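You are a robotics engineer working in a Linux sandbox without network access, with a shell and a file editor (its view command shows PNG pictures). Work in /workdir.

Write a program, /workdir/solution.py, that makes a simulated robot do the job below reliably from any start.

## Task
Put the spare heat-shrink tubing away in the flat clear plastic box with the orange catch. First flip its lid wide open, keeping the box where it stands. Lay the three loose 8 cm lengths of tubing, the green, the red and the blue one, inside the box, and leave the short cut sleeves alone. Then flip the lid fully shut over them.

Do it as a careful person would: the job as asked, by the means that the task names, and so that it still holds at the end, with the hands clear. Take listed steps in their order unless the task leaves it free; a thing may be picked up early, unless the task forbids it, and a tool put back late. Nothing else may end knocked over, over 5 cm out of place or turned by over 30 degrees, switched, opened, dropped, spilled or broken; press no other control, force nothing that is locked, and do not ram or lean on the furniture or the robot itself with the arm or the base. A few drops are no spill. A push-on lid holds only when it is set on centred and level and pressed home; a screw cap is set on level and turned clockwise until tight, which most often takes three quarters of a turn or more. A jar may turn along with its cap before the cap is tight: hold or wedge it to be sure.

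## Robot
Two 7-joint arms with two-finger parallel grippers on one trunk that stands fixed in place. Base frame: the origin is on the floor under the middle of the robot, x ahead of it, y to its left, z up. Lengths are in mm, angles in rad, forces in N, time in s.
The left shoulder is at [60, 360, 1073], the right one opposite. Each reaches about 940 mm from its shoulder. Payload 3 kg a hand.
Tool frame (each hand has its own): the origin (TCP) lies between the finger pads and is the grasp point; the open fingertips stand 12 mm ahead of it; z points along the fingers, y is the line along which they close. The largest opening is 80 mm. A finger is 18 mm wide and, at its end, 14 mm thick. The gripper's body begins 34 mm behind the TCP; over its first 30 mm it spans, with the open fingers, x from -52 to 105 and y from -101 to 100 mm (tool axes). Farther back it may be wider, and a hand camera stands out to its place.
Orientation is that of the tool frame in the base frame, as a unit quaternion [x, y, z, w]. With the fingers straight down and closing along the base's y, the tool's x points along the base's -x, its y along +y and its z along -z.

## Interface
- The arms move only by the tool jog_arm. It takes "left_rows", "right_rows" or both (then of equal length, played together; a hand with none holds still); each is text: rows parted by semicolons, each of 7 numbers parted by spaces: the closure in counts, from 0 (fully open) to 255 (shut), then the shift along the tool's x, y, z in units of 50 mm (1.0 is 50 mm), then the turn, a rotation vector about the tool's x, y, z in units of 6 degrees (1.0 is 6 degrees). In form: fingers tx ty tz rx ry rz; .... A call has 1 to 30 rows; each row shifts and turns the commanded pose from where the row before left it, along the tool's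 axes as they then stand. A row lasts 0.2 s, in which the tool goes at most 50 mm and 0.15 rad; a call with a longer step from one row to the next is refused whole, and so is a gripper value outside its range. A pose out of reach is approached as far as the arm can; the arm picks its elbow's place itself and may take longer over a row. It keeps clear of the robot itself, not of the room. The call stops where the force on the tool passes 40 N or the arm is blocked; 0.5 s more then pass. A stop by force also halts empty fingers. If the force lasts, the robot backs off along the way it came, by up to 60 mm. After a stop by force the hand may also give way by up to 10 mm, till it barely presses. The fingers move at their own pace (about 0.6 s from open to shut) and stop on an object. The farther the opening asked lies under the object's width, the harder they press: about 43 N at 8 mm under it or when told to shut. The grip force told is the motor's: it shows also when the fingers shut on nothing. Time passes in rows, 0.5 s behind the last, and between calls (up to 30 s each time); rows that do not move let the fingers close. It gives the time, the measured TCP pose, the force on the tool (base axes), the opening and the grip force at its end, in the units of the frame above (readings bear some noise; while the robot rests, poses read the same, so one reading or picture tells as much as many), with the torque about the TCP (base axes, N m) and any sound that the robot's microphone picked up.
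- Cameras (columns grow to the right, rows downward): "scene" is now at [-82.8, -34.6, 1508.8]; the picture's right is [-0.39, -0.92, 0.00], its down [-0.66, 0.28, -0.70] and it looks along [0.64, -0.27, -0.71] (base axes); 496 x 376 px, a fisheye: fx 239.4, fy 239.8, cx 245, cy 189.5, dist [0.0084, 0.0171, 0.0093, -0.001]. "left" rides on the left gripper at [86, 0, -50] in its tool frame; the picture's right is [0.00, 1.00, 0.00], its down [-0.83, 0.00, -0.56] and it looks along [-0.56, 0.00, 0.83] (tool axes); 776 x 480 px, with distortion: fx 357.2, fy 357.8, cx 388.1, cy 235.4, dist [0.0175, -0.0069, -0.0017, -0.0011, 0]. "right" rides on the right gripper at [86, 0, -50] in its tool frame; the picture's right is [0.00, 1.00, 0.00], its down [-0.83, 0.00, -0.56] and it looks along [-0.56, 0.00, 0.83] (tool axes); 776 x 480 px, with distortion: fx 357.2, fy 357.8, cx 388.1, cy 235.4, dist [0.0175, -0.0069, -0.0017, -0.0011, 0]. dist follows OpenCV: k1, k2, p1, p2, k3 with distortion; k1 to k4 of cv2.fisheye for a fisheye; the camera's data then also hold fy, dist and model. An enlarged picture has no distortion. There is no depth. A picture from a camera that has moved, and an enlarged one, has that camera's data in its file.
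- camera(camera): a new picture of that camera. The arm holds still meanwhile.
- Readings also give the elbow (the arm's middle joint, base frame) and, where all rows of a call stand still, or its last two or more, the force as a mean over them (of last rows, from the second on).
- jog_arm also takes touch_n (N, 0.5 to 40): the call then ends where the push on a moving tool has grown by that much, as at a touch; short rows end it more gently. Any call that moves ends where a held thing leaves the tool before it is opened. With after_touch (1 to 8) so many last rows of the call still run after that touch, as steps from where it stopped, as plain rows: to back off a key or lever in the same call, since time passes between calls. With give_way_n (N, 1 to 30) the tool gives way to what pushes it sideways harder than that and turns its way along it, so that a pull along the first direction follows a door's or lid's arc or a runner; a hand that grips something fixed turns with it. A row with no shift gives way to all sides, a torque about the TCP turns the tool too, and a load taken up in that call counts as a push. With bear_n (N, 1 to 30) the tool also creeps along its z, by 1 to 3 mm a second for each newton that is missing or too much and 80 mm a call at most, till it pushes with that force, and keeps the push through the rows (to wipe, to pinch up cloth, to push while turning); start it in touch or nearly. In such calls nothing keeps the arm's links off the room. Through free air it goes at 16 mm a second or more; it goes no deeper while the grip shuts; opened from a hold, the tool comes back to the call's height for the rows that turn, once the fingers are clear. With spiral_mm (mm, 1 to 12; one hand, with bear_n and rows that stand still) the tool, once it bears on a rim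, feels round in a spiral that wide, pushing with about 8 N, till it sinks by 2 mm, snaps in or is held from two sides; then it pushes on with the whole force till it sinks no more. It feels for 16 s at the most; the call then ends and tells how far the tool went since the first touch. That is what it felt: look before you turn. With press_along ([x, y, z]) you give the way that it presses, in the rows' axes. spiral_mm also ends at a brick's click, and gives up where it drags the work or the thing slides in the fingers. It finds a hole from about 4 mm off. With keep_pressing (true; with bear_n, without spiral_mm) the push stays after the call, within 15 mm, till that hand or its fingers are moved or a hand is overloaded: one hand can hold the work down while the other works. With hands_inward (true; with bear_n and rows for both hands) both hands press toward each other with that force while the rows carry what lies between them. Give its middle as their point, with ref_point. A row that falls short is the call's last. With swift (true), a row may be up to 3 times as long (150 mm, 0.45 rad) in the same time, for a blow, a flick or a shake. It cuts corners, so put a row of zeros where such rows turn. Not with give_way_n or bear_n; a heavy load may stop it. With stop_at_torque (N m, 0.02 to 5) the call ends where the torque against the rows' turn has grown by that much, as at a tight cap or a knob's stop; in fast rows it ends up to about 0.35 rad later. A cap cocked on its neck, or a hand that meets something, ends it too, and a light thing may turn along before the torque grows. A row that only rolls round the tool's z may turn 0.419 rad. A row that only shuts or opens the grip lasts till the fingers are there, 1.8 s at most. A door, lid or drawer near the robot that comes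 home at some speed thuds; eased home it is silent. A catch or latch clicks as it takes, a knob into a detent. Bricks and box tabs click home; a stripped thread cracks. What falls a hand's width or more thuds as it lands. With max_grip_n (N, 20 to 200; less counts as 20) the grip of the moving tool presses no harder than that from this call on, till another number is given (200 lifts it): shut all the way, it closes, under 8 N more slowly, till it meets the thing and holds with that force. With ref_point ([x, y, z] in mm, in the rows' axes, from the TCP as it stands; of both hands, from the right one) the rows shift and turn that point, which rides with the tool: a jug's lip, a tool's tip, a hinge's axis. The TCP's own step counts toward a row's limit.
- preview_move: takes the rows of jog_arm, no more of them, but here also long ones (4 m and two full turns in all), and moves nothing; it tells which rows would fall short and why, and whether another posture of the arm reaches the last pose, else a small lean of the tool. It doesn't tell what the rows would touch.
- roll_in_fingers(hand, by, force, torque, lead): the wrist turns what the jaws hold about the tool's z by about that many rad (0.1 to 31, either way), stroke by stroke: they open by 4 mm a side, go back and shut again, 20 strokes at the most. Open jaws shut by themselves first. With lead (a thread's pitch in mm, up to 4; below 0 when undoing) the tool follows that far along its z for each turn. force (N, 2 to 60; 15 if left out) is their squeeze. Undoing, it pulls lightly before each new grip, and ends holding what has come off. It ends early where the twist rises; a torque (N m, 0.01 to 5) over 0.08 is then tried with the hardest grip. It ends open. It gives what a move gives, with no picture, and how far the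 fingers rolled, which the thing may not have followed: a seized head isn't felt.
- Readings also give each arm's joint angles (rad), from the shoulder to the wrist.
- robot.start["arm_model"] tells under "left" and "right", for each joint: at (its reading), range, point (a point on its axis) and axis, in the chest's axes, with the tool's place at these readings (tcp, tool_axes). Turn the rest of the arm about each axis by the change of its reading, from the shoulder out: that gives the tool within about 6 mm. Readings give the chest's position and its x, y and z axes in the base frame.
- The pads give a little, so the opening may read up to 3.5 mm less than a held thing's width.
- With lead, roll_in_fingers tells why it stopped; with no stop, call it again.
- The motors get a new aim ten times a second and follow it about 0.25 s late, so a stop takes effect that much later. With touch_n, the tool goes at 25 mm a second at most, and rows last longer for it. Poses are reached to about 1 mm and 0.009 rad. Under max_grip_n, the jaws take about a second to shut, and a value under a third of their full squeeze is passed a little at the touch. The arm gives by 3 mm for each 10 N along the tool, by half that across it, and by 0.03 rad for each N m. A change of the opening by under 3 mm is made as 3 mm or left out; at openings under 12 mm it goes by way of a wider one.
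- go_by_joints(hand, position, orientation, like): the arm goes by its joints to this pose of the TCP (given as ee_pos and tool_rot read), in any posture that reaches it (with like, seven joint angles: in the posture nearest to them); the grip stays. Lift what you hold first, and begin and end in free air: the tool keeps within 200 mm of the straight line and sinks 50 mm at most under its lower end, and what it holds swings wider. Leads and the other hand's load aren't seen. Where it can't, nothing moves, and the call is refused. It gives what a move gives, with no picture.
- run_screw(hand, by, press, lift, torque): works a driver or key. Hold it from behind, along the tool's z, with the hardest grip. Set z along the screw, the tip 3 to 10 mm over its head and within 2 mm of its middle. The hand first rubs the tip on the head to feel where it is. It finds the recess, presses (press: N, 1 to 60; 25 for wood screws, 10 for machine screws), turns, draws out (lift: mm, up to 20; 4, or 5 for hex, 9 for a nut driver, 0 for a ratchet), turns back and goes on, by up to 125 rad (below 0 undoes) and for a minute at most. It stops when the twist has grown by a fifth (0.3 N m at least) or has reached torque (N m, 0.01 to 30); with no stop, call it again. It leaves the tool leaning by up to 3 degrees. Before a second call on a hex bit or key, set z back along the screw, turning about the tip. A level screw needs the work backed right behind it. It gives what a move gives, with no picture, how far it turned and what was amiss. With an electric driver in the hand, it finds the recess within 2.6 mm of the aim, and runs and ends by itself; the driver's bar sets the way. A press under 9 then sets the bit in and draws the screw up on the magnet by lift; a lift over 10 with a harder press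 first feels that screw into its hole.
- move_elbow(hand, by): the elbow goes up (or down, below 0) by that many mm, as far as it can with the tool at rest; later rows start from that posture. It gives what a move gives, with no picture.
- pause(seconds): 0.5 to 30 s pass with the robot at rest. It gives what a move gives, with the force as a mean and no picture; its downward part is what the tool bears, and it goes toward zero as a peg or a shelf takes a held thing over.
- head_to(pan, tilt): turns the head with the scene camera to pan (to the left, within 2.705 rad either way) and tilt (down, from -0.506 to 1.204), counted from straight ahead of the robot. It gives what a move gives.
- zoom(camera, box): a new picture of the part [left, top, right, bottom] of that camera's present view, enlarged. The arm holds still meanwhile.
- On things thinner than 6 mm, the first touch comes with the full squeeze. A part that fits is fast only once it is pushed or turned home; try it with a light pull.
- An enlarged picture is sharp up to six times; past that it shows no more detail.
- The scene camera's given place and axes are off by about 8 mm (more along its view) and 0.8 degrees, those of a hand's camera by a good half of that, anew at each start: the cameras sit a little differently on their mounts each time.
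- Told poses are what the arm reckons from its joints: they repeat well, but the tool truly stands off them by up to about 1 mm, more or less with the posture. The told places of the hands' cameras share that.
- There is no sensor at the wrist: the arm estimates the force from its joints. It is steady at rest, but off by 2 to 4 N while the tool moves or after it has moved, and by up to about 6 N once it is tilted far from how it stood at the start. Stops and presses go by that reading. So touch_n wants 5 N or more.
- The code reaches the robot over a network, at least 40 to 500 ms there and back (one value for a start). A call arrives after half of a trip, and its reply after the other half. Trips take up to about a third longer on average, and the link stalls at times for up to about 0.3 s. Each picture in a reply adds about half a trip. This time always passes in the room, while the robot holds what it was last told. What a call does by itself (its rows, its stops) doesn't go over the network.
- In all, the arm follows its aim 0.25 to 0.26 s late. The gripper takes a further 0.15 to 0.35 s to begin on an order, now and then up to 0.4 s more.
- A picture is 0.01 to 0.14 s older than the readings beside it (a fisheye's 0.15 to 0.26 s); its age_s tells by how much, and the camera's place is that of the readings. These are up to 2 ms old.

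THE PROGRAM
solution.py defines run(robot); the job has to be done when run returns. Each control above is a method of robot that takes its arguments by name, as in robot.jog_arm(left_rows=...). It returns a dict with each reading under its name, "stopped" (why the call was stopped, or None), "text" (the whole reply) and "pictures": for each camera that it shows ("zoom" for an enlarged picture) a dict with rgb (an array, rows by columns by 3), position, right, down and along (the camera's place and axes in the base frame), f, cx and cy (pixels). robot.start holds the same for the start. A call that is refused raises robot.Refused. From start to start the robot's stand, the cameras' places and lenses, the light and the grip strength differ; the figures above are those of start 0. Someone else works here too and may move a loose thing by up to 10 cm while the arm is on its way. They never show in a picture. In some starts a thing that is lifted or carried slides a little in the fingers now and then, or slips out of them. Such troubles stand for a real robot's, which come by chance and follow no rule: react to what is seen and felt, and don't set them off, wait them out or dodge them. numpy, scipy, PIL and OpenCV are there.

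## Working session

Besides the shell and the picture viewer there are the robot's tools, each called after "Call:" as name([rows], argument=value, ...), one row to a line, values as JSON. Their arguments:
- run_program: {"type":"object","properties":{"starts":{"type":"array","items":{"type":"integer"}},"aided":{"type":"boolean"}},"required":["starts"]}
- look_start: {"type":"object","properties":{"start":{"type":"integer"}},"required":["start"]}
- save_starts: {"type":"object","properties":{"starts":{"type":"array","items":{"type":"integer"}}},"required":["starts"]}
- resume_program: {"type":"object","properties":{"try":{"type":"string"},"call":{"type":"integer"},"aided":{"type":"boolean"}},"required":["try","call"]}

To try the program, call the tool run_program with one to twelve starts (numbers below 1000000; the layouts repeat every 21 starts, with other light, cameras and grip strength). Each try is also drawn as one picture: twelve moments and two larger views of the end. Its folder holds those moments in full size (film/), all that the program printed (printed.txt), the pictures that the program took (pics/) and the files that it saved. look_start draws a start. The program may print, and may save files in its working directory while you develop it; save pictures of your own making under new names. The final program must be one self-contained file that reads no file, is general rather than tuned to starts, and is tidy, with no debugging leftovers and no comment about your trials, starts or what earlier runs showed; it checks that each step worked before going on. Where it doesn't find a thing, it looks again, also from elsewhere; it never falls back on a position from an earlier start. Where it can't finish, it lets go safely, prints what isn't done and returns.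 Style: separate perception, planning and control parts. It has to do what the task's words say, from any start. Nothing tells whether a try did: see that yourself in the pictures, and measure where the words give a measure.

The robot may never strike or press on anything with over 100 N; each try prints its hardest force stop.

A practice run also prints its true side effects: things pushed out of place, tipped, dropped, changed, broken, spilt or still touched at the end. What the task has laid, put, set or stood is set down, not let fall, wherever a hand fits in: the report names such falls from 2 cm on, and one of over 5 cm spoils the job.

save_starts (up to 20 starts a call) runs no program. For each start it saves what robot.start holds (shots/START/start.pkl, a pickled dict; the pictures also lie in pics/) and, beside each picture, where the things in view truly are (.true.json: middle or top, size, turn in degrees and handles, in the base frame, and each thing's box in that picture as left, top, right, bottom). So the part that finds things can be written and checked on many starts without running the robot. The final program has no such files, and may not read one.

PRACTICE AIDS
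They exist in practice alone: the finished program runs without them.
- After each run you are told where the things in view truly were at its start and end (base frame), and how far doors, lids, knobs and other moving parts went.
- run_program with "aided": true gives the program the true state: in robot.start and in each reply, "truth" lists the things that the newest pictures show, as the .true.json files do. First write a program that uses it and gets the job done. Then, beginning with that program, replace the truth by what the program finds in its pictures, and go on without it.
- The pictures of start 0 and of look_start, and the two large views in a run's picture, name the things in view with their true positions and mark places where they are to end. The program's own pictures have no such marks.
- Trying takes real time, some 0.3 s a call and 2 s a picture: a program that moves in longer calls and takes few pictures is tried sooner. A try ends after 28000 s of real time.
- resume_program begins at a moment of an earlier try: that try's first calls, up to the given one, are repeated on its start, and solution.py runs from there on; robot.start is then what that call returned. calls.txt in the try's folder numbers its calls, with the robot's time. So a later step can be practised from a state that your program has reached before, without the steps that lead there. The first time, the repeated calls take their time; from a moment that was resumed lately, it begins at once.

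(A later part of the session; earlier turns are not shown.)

View /workdir/v/a.png

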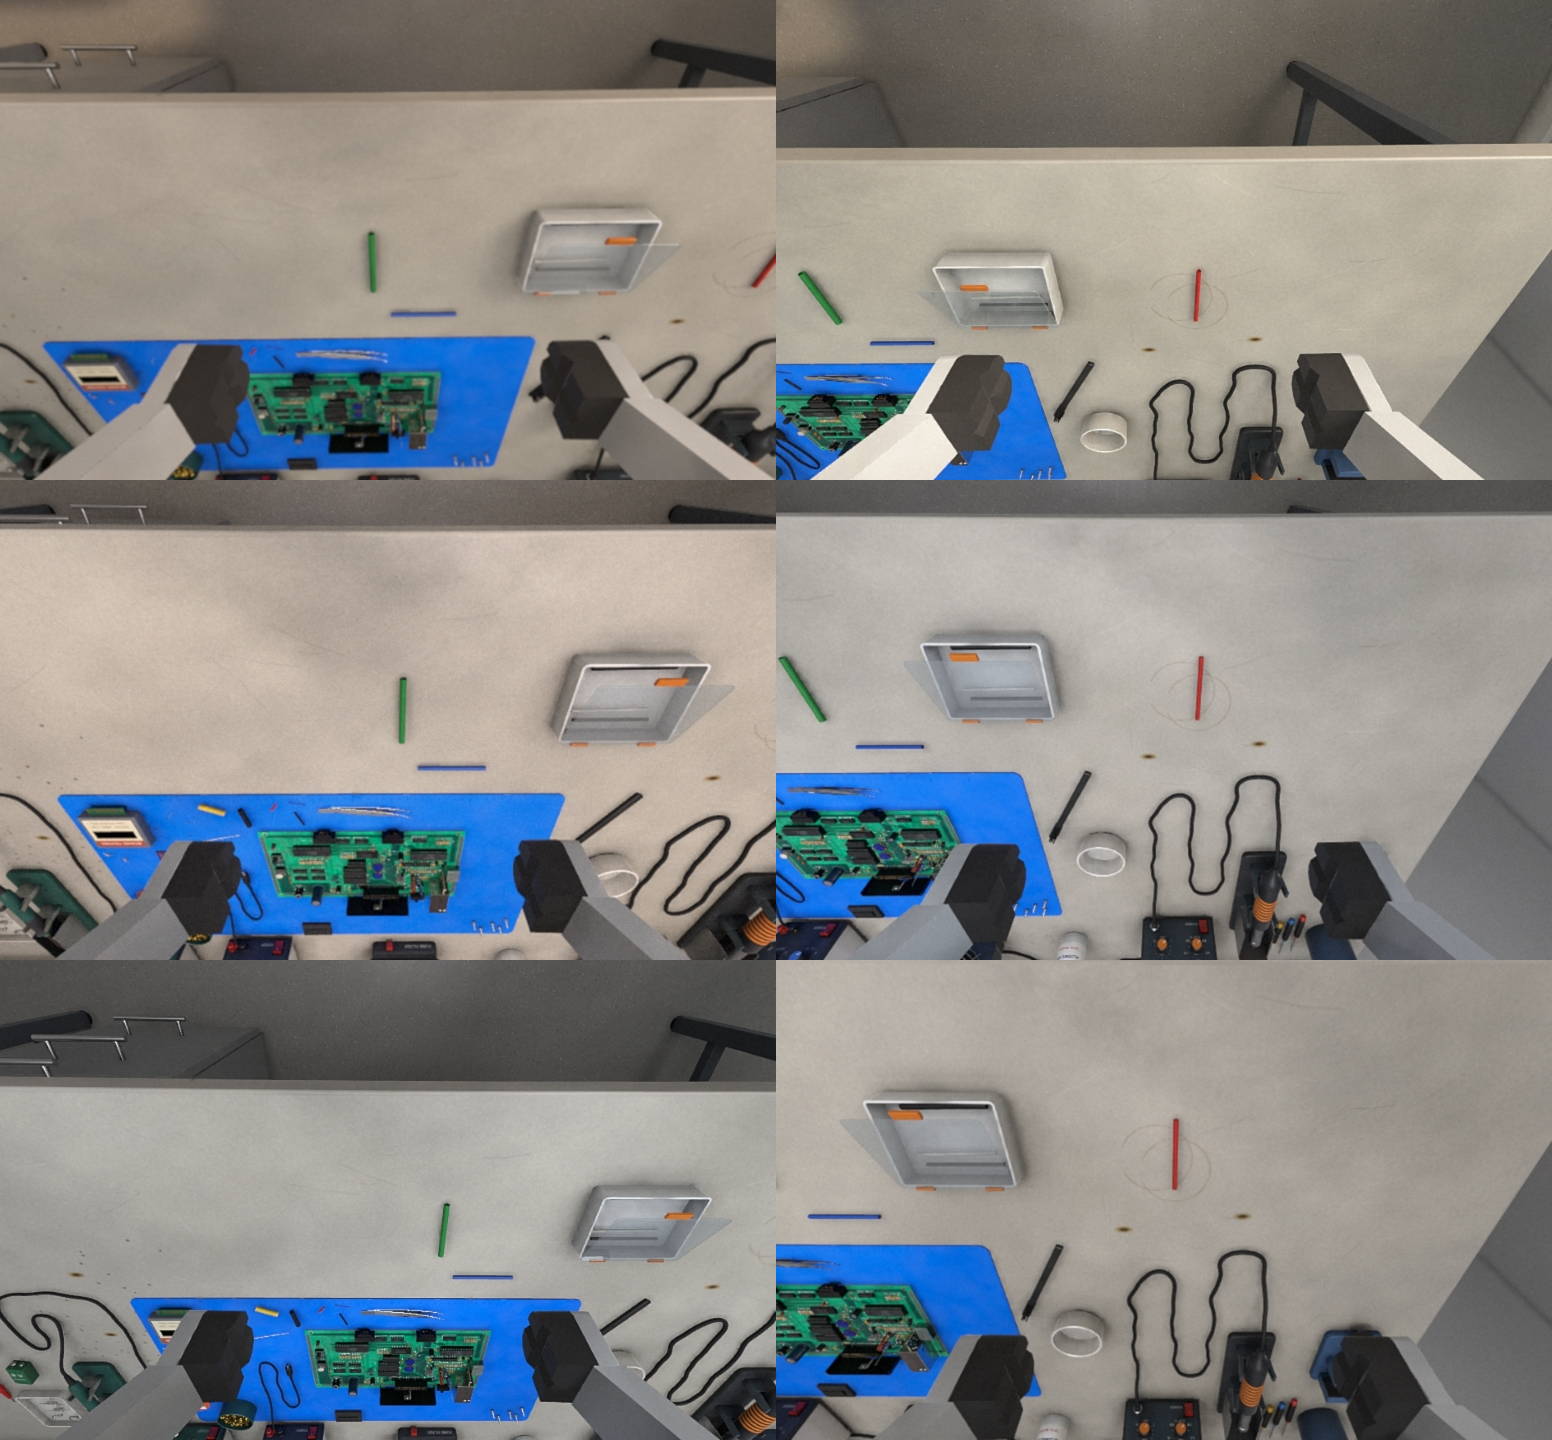

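View /workdir/v/b.png

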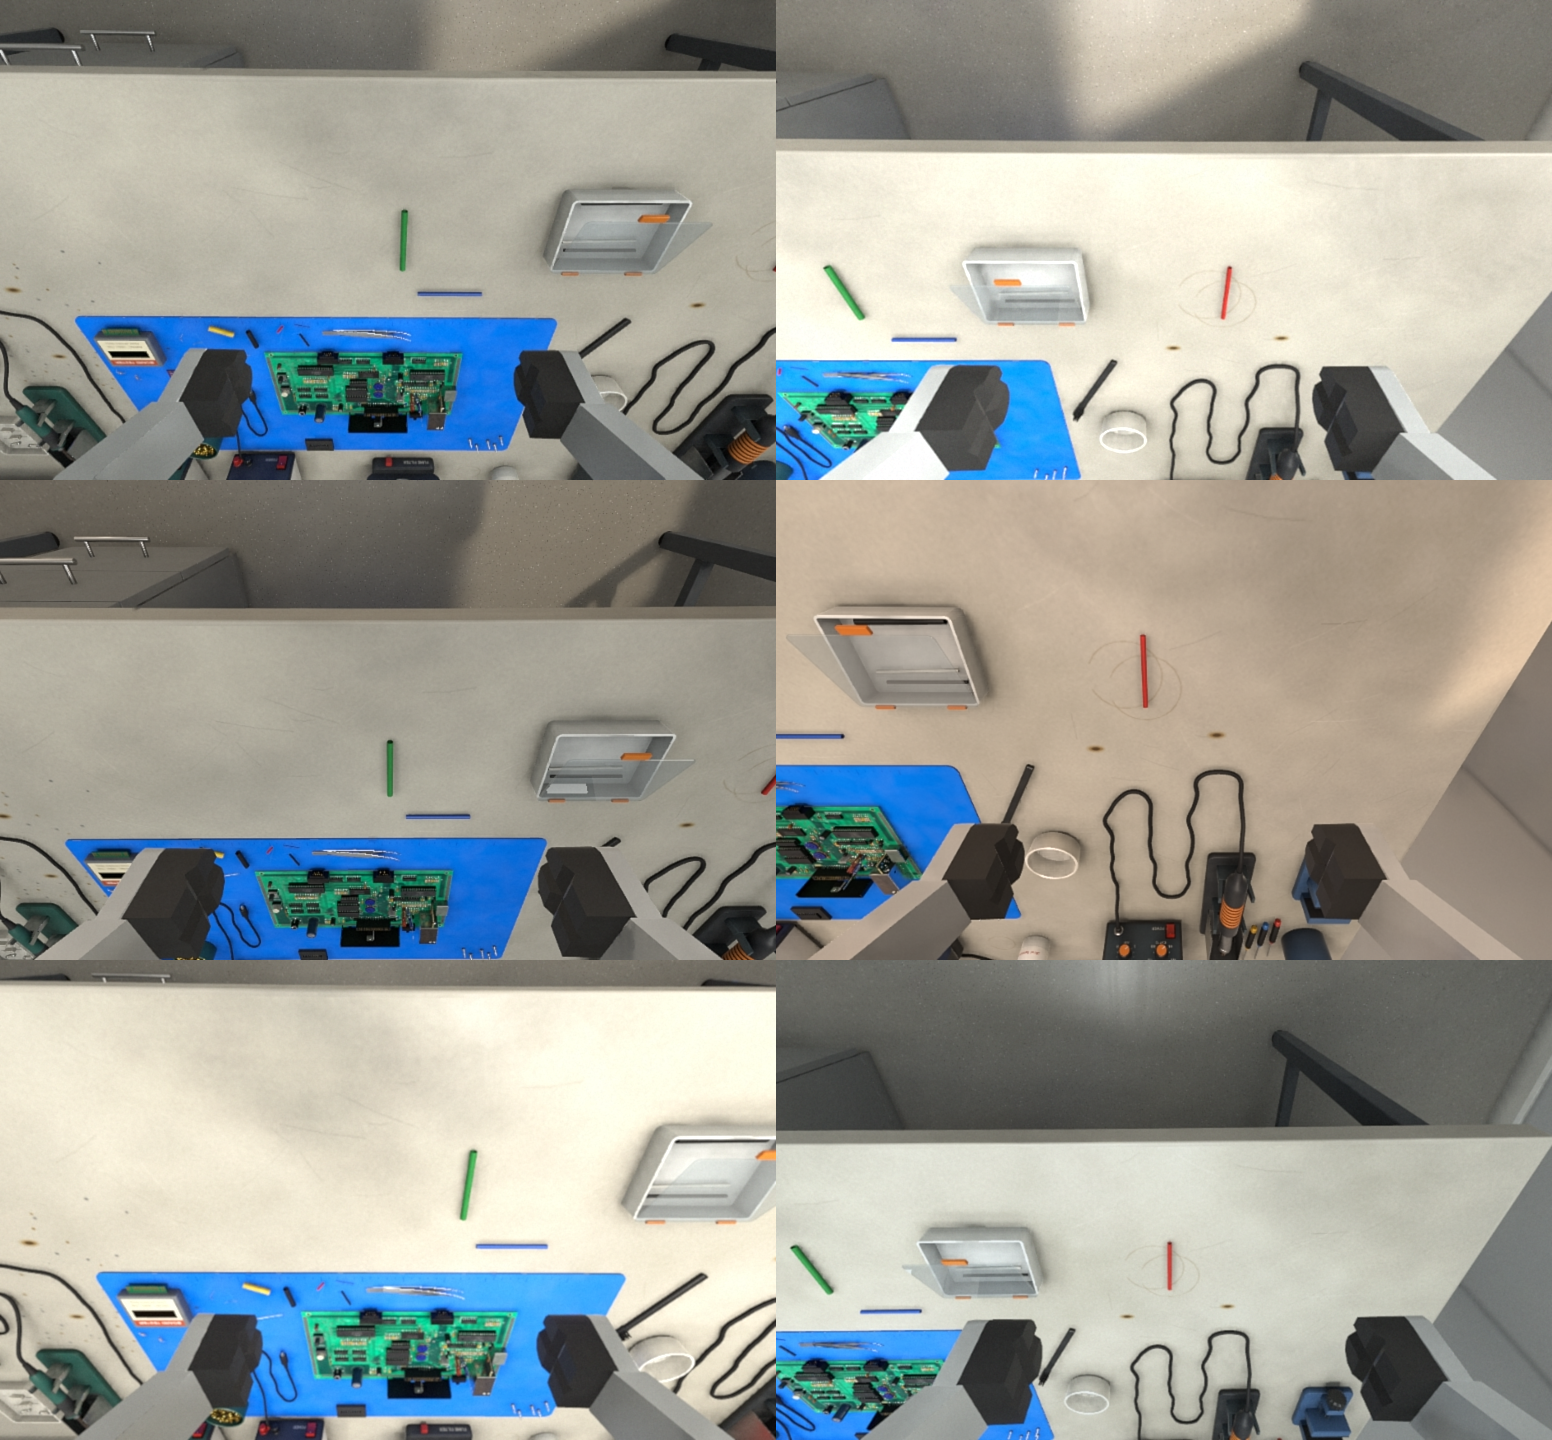

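```bash
cd /workdir; mkdir -p dev; cat > dev/lib0.py <<'E'
import numpy as np, cv2, pickle, time
from scipy.spatial.transform import Rotation as Rot
DOWN=np.diag([-1.,1,-1])
def rz(a): return Rot.from_euler('z',a,degrees=True).as_matrix()
def ry(a): return Rot.from_euler('y',a,degrees=True).as_matrix()
def rx(a): return Rot.from_euler('x',a,degrees=True).as_matrix()
def ori(yaw=0,pitch=0): return rz(yaw)@ry(-pitch)@DOWN
class Rig:
    def __init__(s,robot):
        s.r=robot; s.last=dict(robot.start); s.cl={h:int(round(255*(1-s.last[h+'_grip_width']/80))) for h in('left','right')}; s.n=0
    def pose(s,h):
        return np.array(s.last[h+'_ee_pos'],float),Rot.from_quat(s.last[h+'_tool_rot']).as_matrix()
    def rows(s,h,way,step=40,turn=.13):
        p,R=s.pose(h); out=[]
        for q,Q in way:
            q=np.array(q,float); rv=Rot.from_matrix(R.T@Q).as_rotvec()
            n=max(1,int(np.ceil(max(np.linalg.norm(q-p)/step,np.linalg.norm(rv)/turn))))
            d=(q-p)/n
            for i in range(n):
                out.append([s.cl[h],*(R.T@d/50),*(np.degrees(rv/n)/6)])
                R=R@Rot.from_rotvec(rv/n).as_matrix()
            p=q
        return out
    def txt(s,rows): return '; '.join('%d '%r[0]+' '.join('%.5f'%v for v in r[1:]) for r in rows)
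    def path(s,h,way,step=40,turn=.13,**kw):
        rows=s.rows(h,way,step,turn)
        for i in range(0,len(rows),30):
            r=s.r.jog_arm(**{h+'_rows':s.txt(rows[i:i+30])},**kw); s.last.update(r)
            if r['stopped']: break
        p,R=s.pose(h)
        print(h,'t%.1f'%r['time_s'],'->',np.round(way[-1][0],1),'err',np.round(p-way[-1][0],1),np.round(np.degrees(Rot.from_matrix(way[-1][1].T@R).as_rotvec()),1),'F',r[h+'_wrist_force'],'w',r[h+'_grip_width'],r[h+'_gripper_force'],r['stopped'],list(r.get('pictures',{})))
        return r
    def go(s,h,p,R,**kw): return s.path(h,[(np.array(p,float),R)],**kw)
    def grip(s,h,w,**kw):
        s.cl[h]=int(round(255*(1-w/80)))
        r=s.r.jog_arm(**{h+'_rows':'%d 0 0 0 0 0 0'%s.cl[h]},**kw); s.last.update(r)
        print('grip',h,w,r[h+'_grip_width'],r[h+'_gripper_force'],r['stopped']); return r
    def pic(s,c,box=None):
        r=s.r.camera(camera=c) if box is None else s.r.zoom(camera=c,box=box)
        p=r['pictures'][c if box is None else 'zoom']
        pickle.dump((p,{k:v for k,v in r.items() if k!='pictures'},{k:v for k,v in s.last.items() if k!='pictures'}),open('p%02d.pkl'%s.n,'wb')); s.n+=1
        return p
def look_pose(eye,target,up_hint):
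    "tool pose so that the hand camera sits at eye and looks at target; picture's down ~ up_hint"
    a=np.array(target,float)-eye; a/=np.linalg.norm(a)
    r=np.cross(up_hint,a); r/=np.linalg.norm(r); d=np.cross(a,r)
    C=np.c_[r,d,a]; Ct=np.c_[[0,1,0],[-.8275,0,-.5614],[-.5614,0,.8275]]
    R=Rot.from_matrix(C@Ct.T).as_matrix()
    return np.array(eye)-R@[86,0,-50],R
E
cat > dev/e1.py <<'E'
def run(robot):
    g=Rig(robot)
    r=g.go('left',[560,300,1100],ori())
    print(r['text'])
    g.go('right',[620,0,1000],ori())
    g.pic('right')
    g.go('right',[640,0,920],ori())
    g.pic('right')
    g.go('right',[600,0,880],ori(0,15))
    g.pic('right')
    g.grip('right',0)
    g.pic('right')
    g.grip('right',80)
    g.go('right',[700,-100,900],ori(70,0))
    g.pic('right')
    g.go('right',[600,-100,1000],ori(0,0))
    p,R=look_pose(np.array([600,200,1050.]),[600,-100,1050],[0,0,1.])
    print(p,R)
    g.go('left',[600,200,1100],ori(-90,0))
    g.go('left',[600,170,1050],ori(-90,45))
    g.pic('left')
    g.grip('right',0)
    g.pic('left')
    g.go('right',[600,-100,1000],ori(90,0))
    g.pic('left')
    g.grip('right',80)
    g.pic('left')
    g.go('right',[600,-100,1000],ori(45,0))
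    g.pic('left')
E
cat dev/lib0.py dev/e1.py > solution.py
```

```text
(no output)
```

Call:
run_program(starts=[2], aided=true)

```text
start 2: the program ran to its end; ended at 34 s after 24 calls; force stops 0; side effects: none; picture: runs/003_start2/film.png
truly, at the start (base frame, mm): tubing box lid middle [701.0, 0.0, 841.0], turned to 18.6 degrees (shut 0.0, open 110.0); wide heat-shrink tubing middle [720.0, -220.0, 803.0], turned -90.0 degrees; tubing box top [700.0, 0.0, 802.0], turned -90.0 degrees; medium heat-shrink tubing middle [720.0, 220.0, 803.0], turned -90.0 degrees; medium heat-shrink tubing middle [800.0, -160.0, 803.0], turned 0.0 degrees; wide heat-shrink tubing middle [666.0, 2.0, 806.0], turned 1.0 degrees; tubing box middle [700.0, 0.0, 812.0], turned -90.0 degrees; narrow heat-shrink tubing middle [717.0, -4.0, 804.0], turned 1.0 degrees; narrow heat-shrink tubing middle [729.0, 1.0, 804.0], turned 0.0 degrees; tweezers leaf middle [873.0, -266.0, 807.0], turned to 5.0 degrees (shut 5.0, open 0.0); curved tweezers middle [873.0, -266.0, 803.0], turned -90.0 degrees
truly, at the end (base frame, mm): tubing box lid middle [701.0, 0.0, 841.0], turned to 18.6 degrees (shut 0.0, open 110.0); wide heat-shrink tubing middle [720.0, -220.0, 803.0], turned -90.0 degrees; tubing box top [700.0, 0.0, 802.0], turned -90.0 degrees; medium heat-shrink tubing middle [720.0, 220.0, 803.0], turned -90.0 degrees; medium heat-shrink tubing middle [800.0, -160.0, 803.0], turned 0.0 degrees; wide heat-shrink tubing middle [666.0, 2.0, 806.0], turned 1.0 degrees; tubing box middle [700.0, 0.0, 812.0], turned -90.0 degrees; narrow heat-shrink tubing middle [717.0, -4.0, 804.0], turned 1.0 degrees; narrow heat-shrink tubing middle [729.0, 1.0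, 804.0], turned 0.0 degrees; tweezers leaf middle [873.0, -266.0, 807.0], turned to 5.0 degrees (shut 5.0, open 0.0); curved tweezers middle [873.0, -266.0, 803.0], turned -90.0 degrees; flux brush middle [909.0, 45.0, 807.0], turned -28.0 degrees; video chip middle [959.0, -178.0, 811.0], turned -90.0 degrees; thin heat-shrink sleeve middle [888.0, -352.0, 803.0], turned -70.0 degrees
truly, parts that move: tubing box lid turns from 0 (shut) to 110 (open) degrees: 18.6 at the start, 18.6 to 18.6 on the way, 18.6 at the end; tweezers leaf turns from 5 (shut) to 0 (open) degrees: 5 at the start, 5 to 5 on the way, 5 at the end; upright blue capacitor turns from 0 (shut) to 68 (open) degrees: -0 at the start, -0 to -0 on the way, -0 at the end; phase trimmer wheel turns from -130 (shut) to 130 (open) degrees: -0 at the start, -0 to -0 on the way, -0 at the end
left t1.1 -> [ 560.  300. 1100.] err [ 0.  -0.1  0.2] [ 0.1 -0.1  0. ] F [1.3, -0.4, -0.3] w 79.9 0.1 None []
time_s: 1.1
left_ee_pos: [560.0, 299.9, 1100.2]
left_tool_rot: [0.0, 1.0, -0.001, 0.001]
left_wrist_force: [1.3, -0.4, -0.3]
left_ft_torque: [0.14, 0.01, 0.02]
left_grip_width: 79.9
left_gripper_force: 0.1
left_joint angles: [0.037, -0.155, 0.079, 2.171, 0.016, 1.124, 0.108]
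left_elbow: [92.1, 352.0, 1398.0]
right_ee_pos: [593.6, -270.1, 1134.0]
right_tool_rot: [0.0, 1.0, 0.0, 0.0]
right_wrist_force: [-1.0, -0.3, -0.3]
right_ft_torque: [-0.11, -0.01, 0.18]
right_grip_width: 79.9
right_gripper_force: 0.1
right_joint angles: [0.075, -0.059, 0.089, 1.976, 0.005, 1.225, 0.164]
right_elbow: [122.0, -348.0, 1392.9]
left joints allow a turn about the tool's z of: [3.665, -1.92]
chest position: [0.1, -0.4, 1073.0]
chest axes: [[1.0, 0.0, -0.0002], [0.0, 1.0, 0.0002], [0.0002, -0.0002, 1.0]]
head pan, tilt: [0.084, 0.923]
right t3.4 -> [ 620.    0. 1000.] err [ 0.1  0.4 -0.6] [0.2 0.  0. ] F [-0.9, 0.1, 0.5] w 79.9 0.1 None []
right t5.4 -> [640.   0. 920.] err [-0.1  0.7  0. ] [0. 0. 0.] F [-1.5, 0.8, -0.2] w 79.9 0.0 None []
right t7.2 -> [600.   0. 880.] err [-0.4 -0.3  0.5] [-0.3 -0.2  0.3] F [-0.4, 1.0, 0.0] w 79.9 0.2 None []
grip right 0 0.0 21.9 None
grip right 80 79.9 0.1 None
right t14.2 -> [ 700. -100.  900.] err [0.1 1.3 0.9] [-0.   0.3 -0.4] F [-0.8, 1.3, 0.2] w 79.9 0.1 None []
right t17.3 -> [ 600. -100. 1000.] err [-0.4 -0.7 -1.4] [-0.2  0.2  0.6] F [-1.3, -0.2, -1.4] w 79.9 0.1 None []
[ 600.          110.34129198 1093.09659008] [[ 1.11022302e-16  1.00000000e+00  2.22044605e-16]
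 [ 5.61420714e-01  1.11022302e-16 -8.27530532e-01]
 [-8.27530532e-01  2.22044605e-16 -5.61420714e-01]]
left t20.7 -> [ 600.  200. 1100.] err [-0.2 -0.1 -0.4] [-0.   0.2  0.2] F [0.0, 0.1, 0.0] w 79.9 0.0 None []
left t22.9 -> [ 600.  170. 1050.] err [ 0.2 -0.3  0.9] [-0.2 -0.1 -0.1] F [0.4, 1.3, 0.2] w 79.9 0.0 None []
grip right 0 0.0 22.0 None
right t29.1 -> [ 600. -100. 1000.] err [-0.5  0.   0. ] [ 0.1  0.1 -0.2] F [-1.2, 0.6, 0.2] w 0.0 22.0 None []
grip right 80 79.9 0.0 None
right t33.6 -> [ 600. -100. 1000.] err [ 0.8  0.4 -0.2] [ 0.1  0.1 -0. ] F [-0.2, -0.2, 0.3] w 79.9 0.1 None []
```

```bash
cd /workdir; ls runs/003_start2 runs/003_start2/*/; cat > m.py <<'E'
import sys,cv2,numpy as np
out,cols=sys.argv[1],int(sys.argv[2]); ims=[cv2.imread(f) for f in sys.argv[3:]]
h=max(i.shape[0] for i in ims); w=max(i.shape[1] for i in ims)
rows=-(-len(ims)//cols); M=np.zeros((rows*h,cols*w,3),np.uint8)
for k,i in enumerate(ims): M[k//cols*h:k//cols*h+i.shape[0],k%cols*w:k%cols*w+i.shape[1]]=i
s=min(1,1600/max(M.shape[:2])); cv2.imwrite(out,cv2.resize(M,None,fx=s,fy=s,interpolation=cv2.INTER_AREA))
E
python3 m.py v/a.png 2 $(ls runs/003_start2/pics/*right.png); python3 m.py v/b.png 2 $(ls runs/003_start2/pics/*left.png)
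```

```text
runs/003_start2:
calls.txt
film
film.png
p00.pkl
p01.pkl
p02.pkl
p03.pkl
p04.pkl
p05.pkl
p06.pkl
p07.pkl
p08.pkl
p09.pkl
pics
printed.txt
solution.py

runs/003_start2/film/:
00_0s.png
01_5s.png
02_5s.png
03_11s.png
04_17s.png
05_17s.png
06_23s.png
07_23s.png
08_29s.png
09_34s.png
10_34s.png
11_34s.png

runs/003_start2/pics/:
000_left.json
000_left.png
000_right.json
000_right.png
000_scene.json
000_scene.png
003_right.json
003_right.png
006_right.json
006_right.png
008_right.json
008_right.png
010_right.json
010_right.png
014_right.json
014_right.png
020_left.json
020_left.png
022_left.json
022_left.png
025_left.json
025_left.png
027_left.json
027_left.png
029_left.json
029_left.png
```

View /workdir/v/a.png

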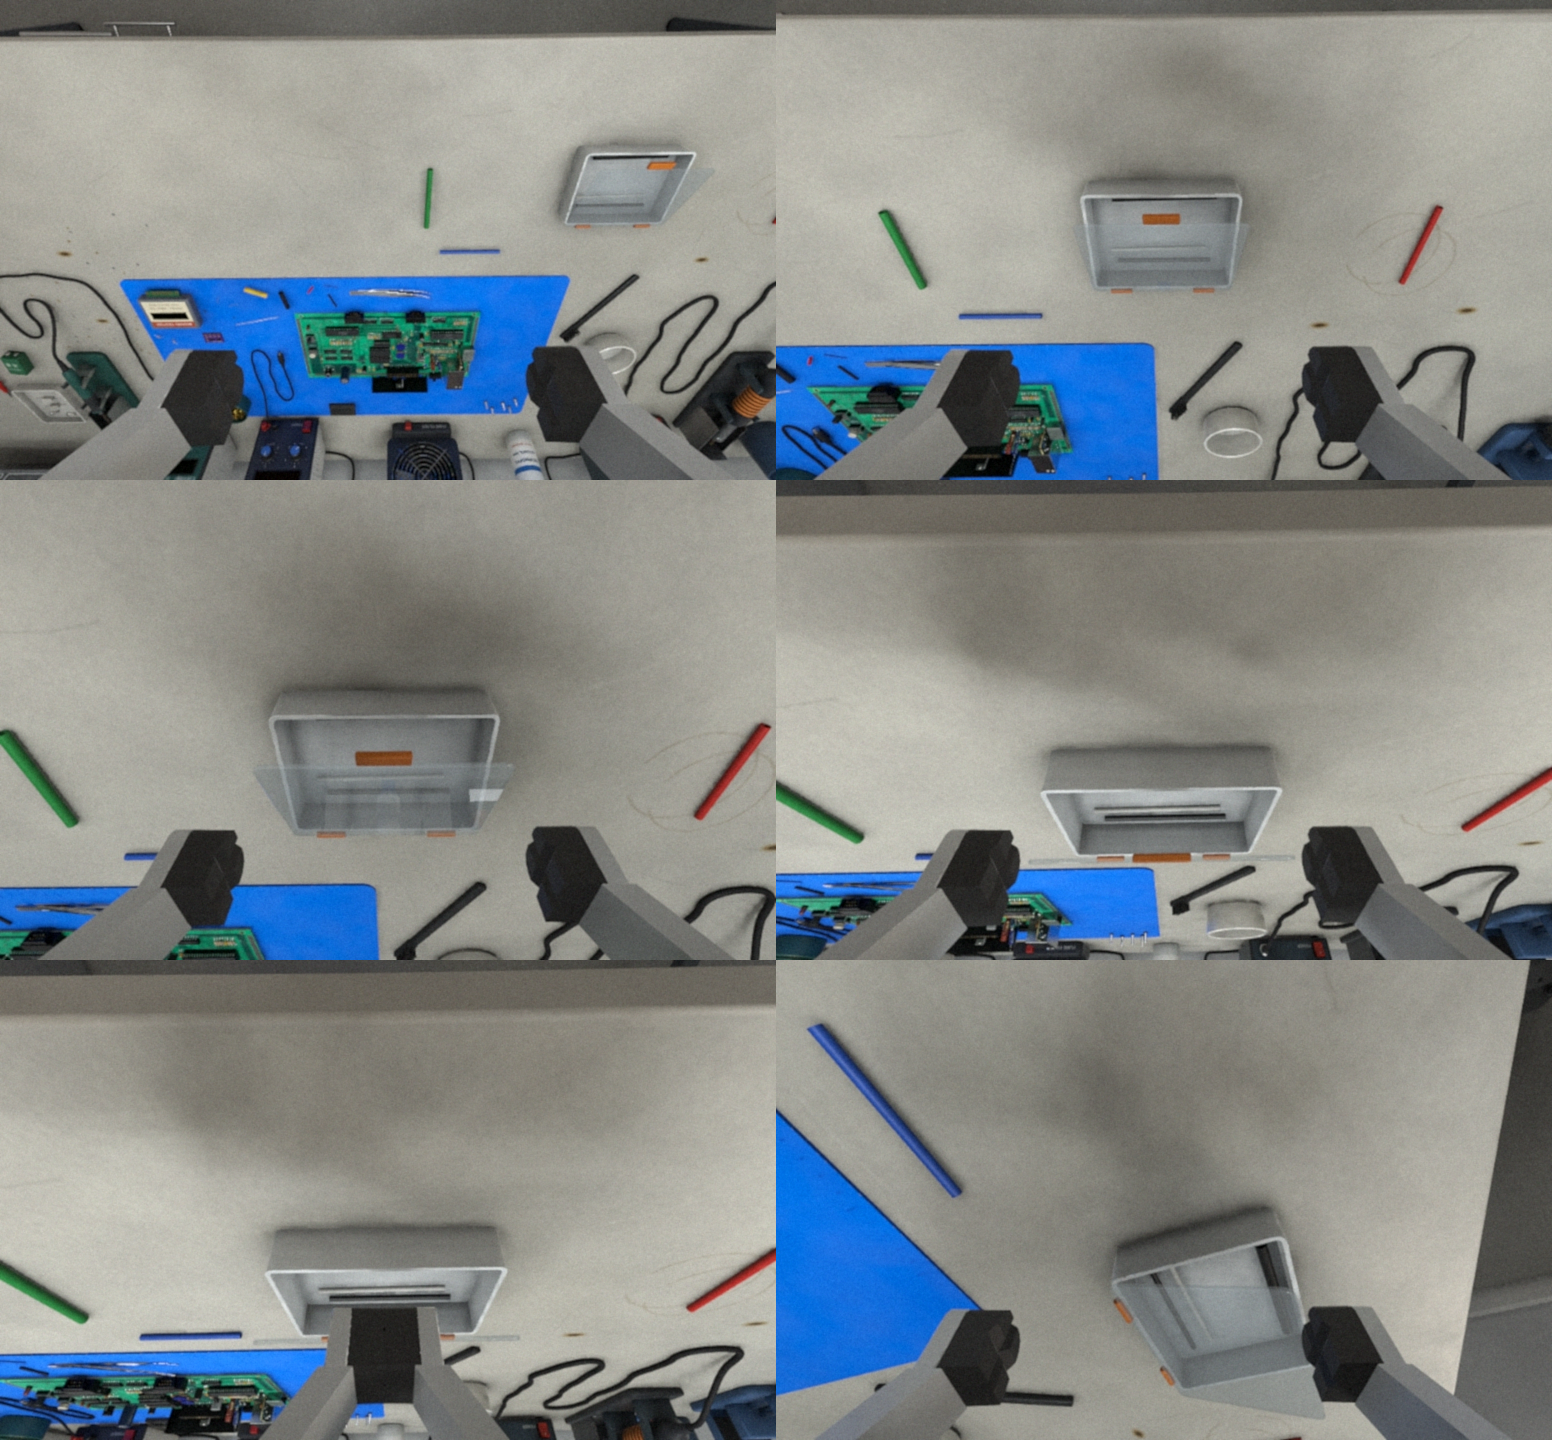

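View /workdir/v/b.png

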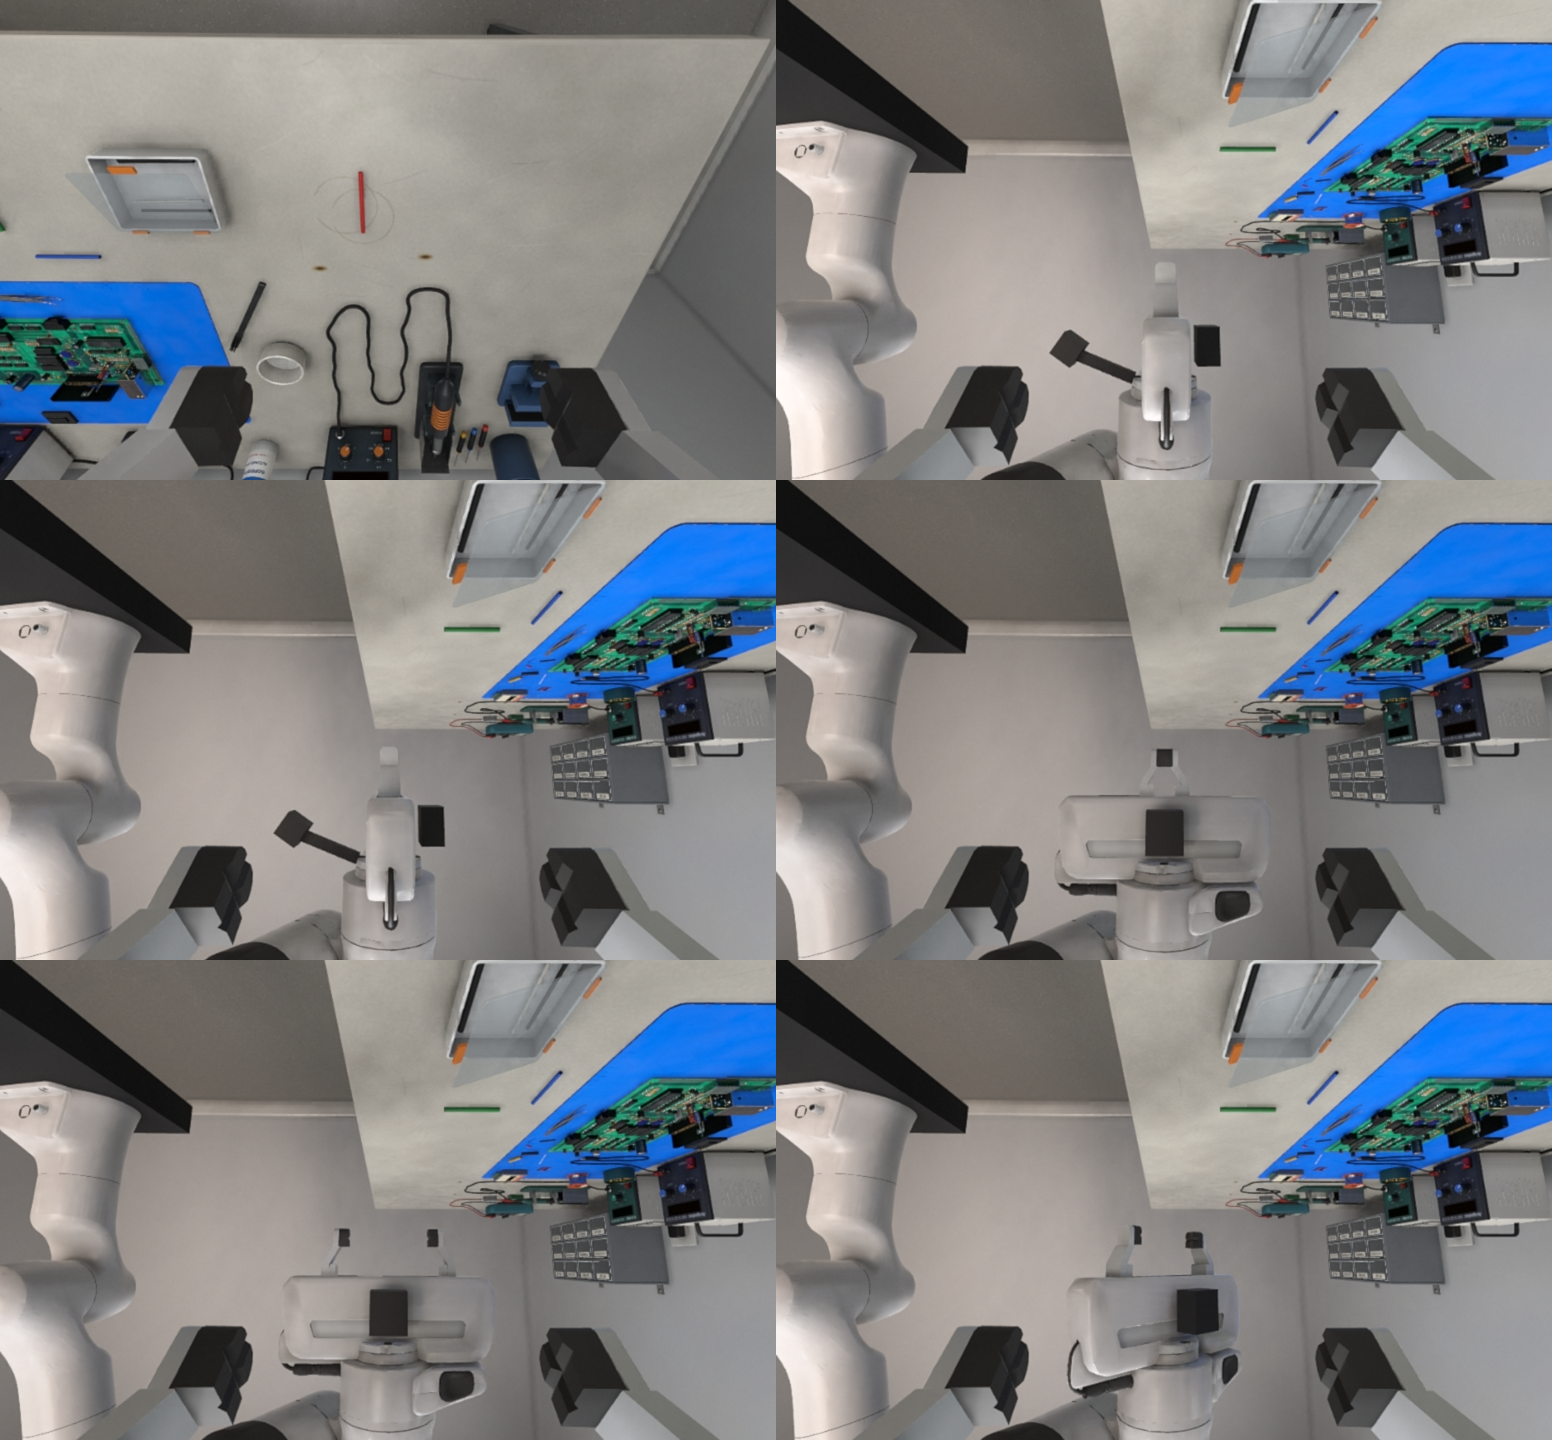

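View /workdir/runs/003_start2/film.png

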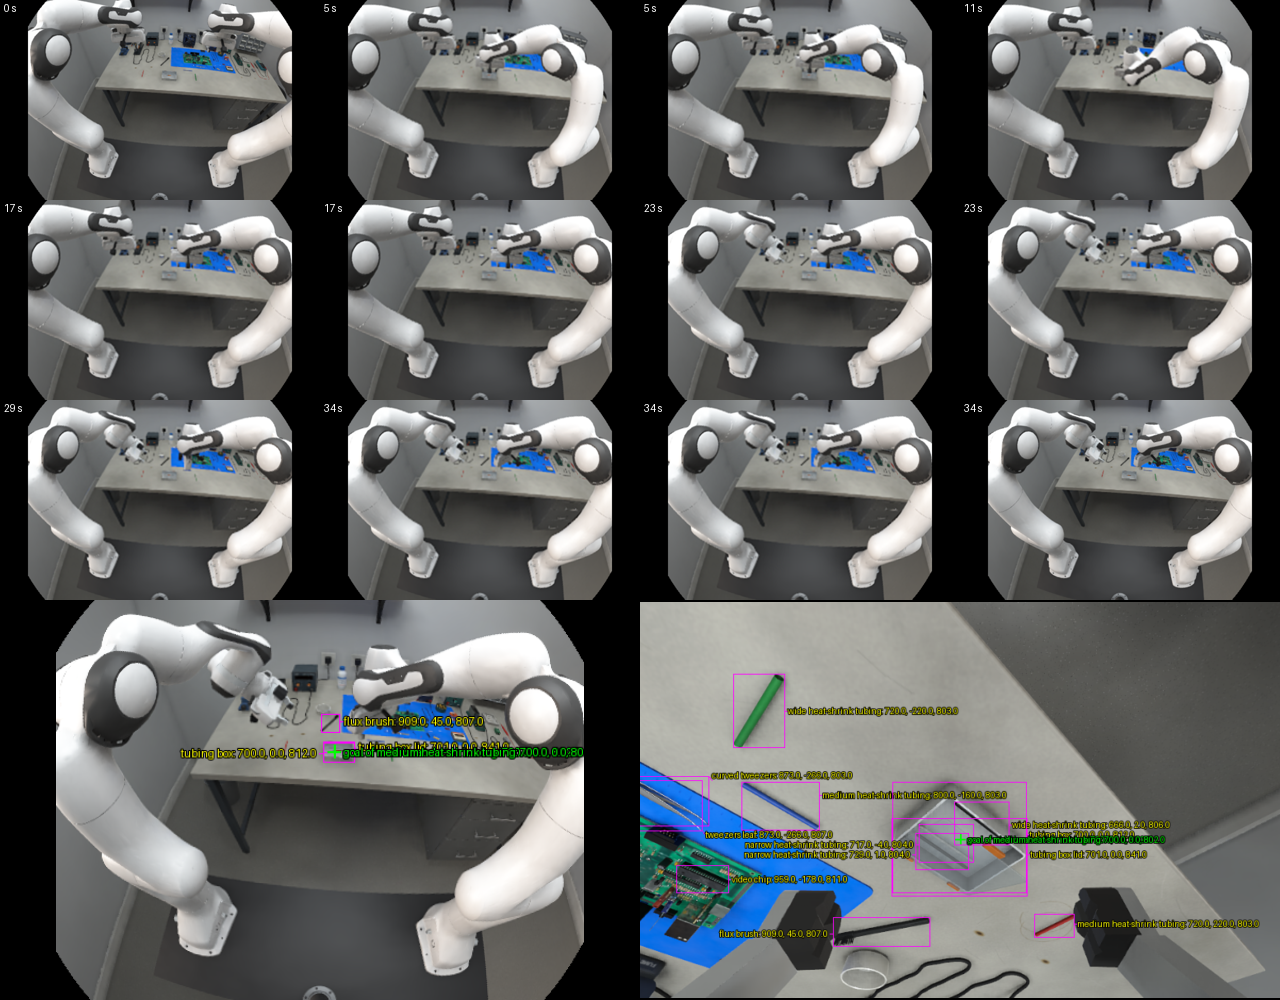

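```bash
cd /workdir; cat runs/003_start2/calls.txt | cut -c1-200 | head -20; python3 - <<'E'
import cv2,numpy as np
a=cv2.imread('runs/003_start2/pics/020_left.png')[240:480,250:490]
b=cv2.imread('runs/003_start2/pics/025_left.png')[240:480,270:510]
cv2.imwrite('v/a.png',cv2.resize(np.hstack([a,b]),None,fx=3,fy=3,interpolation=cv2.INTER_CUBIC))
E
```

```text
1 1.1 s jog_arm
2 3.4 s jog_arm
3 3.7 s camera
4 5.4 s jog_arm
5 5.6 s camera
6 7.2 s jog_arm
7 7.5 s camera
8 9.2 s jog_arm
9 9.5 s camera
10 11.4 s jog_arm
11 14.2 s jog_arm
12 14.4 s camera
13 17.3 s jog_arm
14 20.7 s jog_arm
15 22.9 s jog_arm
16 23.2 s camera
17 25.3 s jog_arm
18 25.6 s camera
19 29.1 s jog_arm
20 29.3 s camera
```

View /workdir/v/a.png

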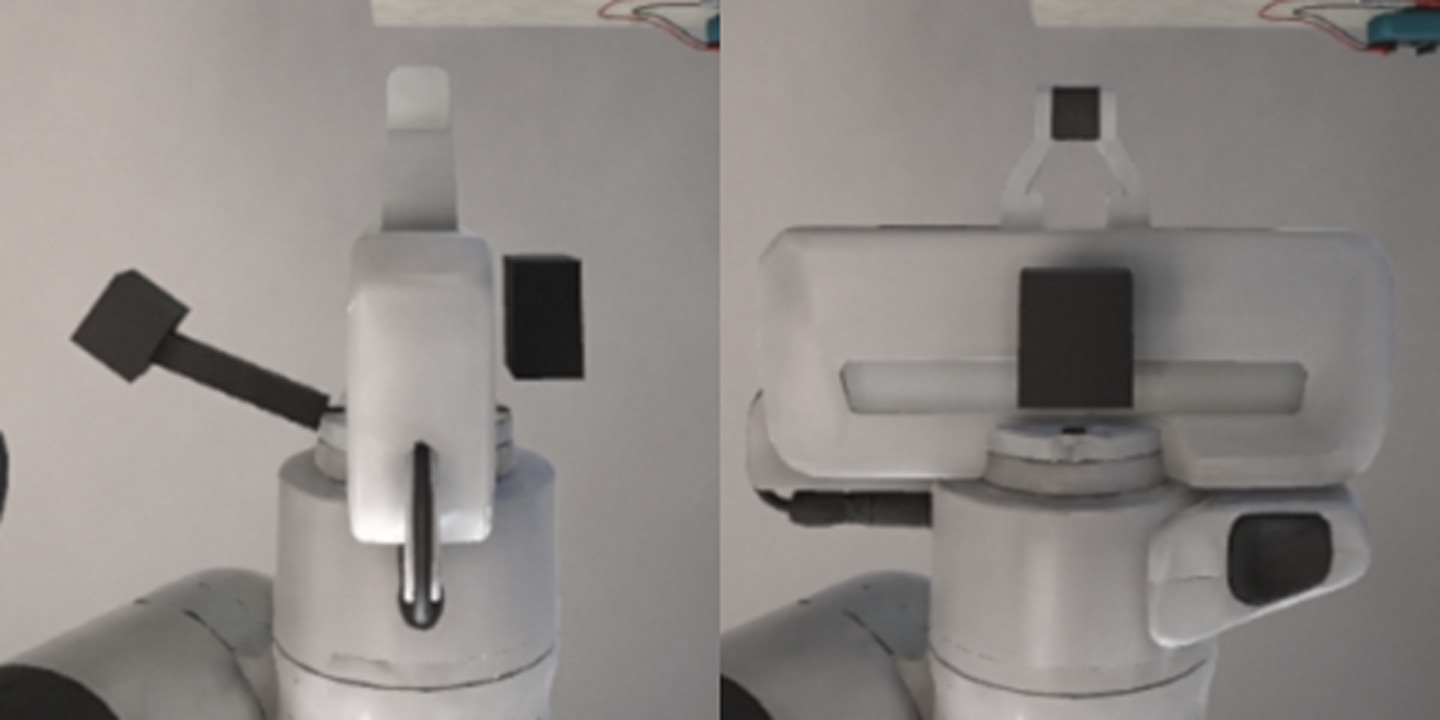

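```bash
cd /workdir; cat > dev/e2.py <<'E'
def truth(r,name):
    return [t for t in r.get('truth',{}).get('things',[]) if t['name']==name] if isinstance(r.get('truth'),dict) else [t for t in r.get('truth',[]) if t['name']==name]
def run(robot):
    g=Rig(robot)
    H=np.array(truth(robot.start,'tubing box lid')[0]['pivot'])
    def rep():
        r=robot.camera(camera='left')
        print('   ',[t['now'] for t in truth(r,'tubing box lid')],[(t['centre'],t['yaw'],t['tilt']) for t in truth(r,'tubing box') if 'centre' in t])
    g.go('left',H+[-40,260,130],ori(-90,15))
    g.cl['right']=255
    R=ori(0,38)
    def tcp(th,r=82):
        th=np.radians(th)
        return H+[-r*np.cos(th),0,r*np.sin(th)]-R@[-9,0,12]
    g.go('right',tcp(11)+[-40,0,80],R)
    g.go('right',tcp(11)+[-40,0,0],R)
    g.pic('right')
    g.go('right',tcp(11),R,step=10)
    rep()
    a=11
    for b in (25,45,65,85,100,105,108):
        g.path('right',[(tcp(t),R) for t in np.linspace(a,b,int((b-a)/3)+2)[1:]])
        a=b
        rep()
        if b in (45,85):
            g.go('right',tcp(b-15),R,step=10); rep(); g.go('right',tcp(b),R,step=10)
    g.go('right',tcp(90),R,step=10)
    rep()
    g.cl['right']=0
    g.go('right',H+[-110,0,160],ori())
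    g.pic('right')
    g.go('right',H+[-20,0,180],ori())
    g.pic('right')
    rep()
E
cat dev/lib0.py dev/e2.py > solution.py
```

```text
(no output)
```

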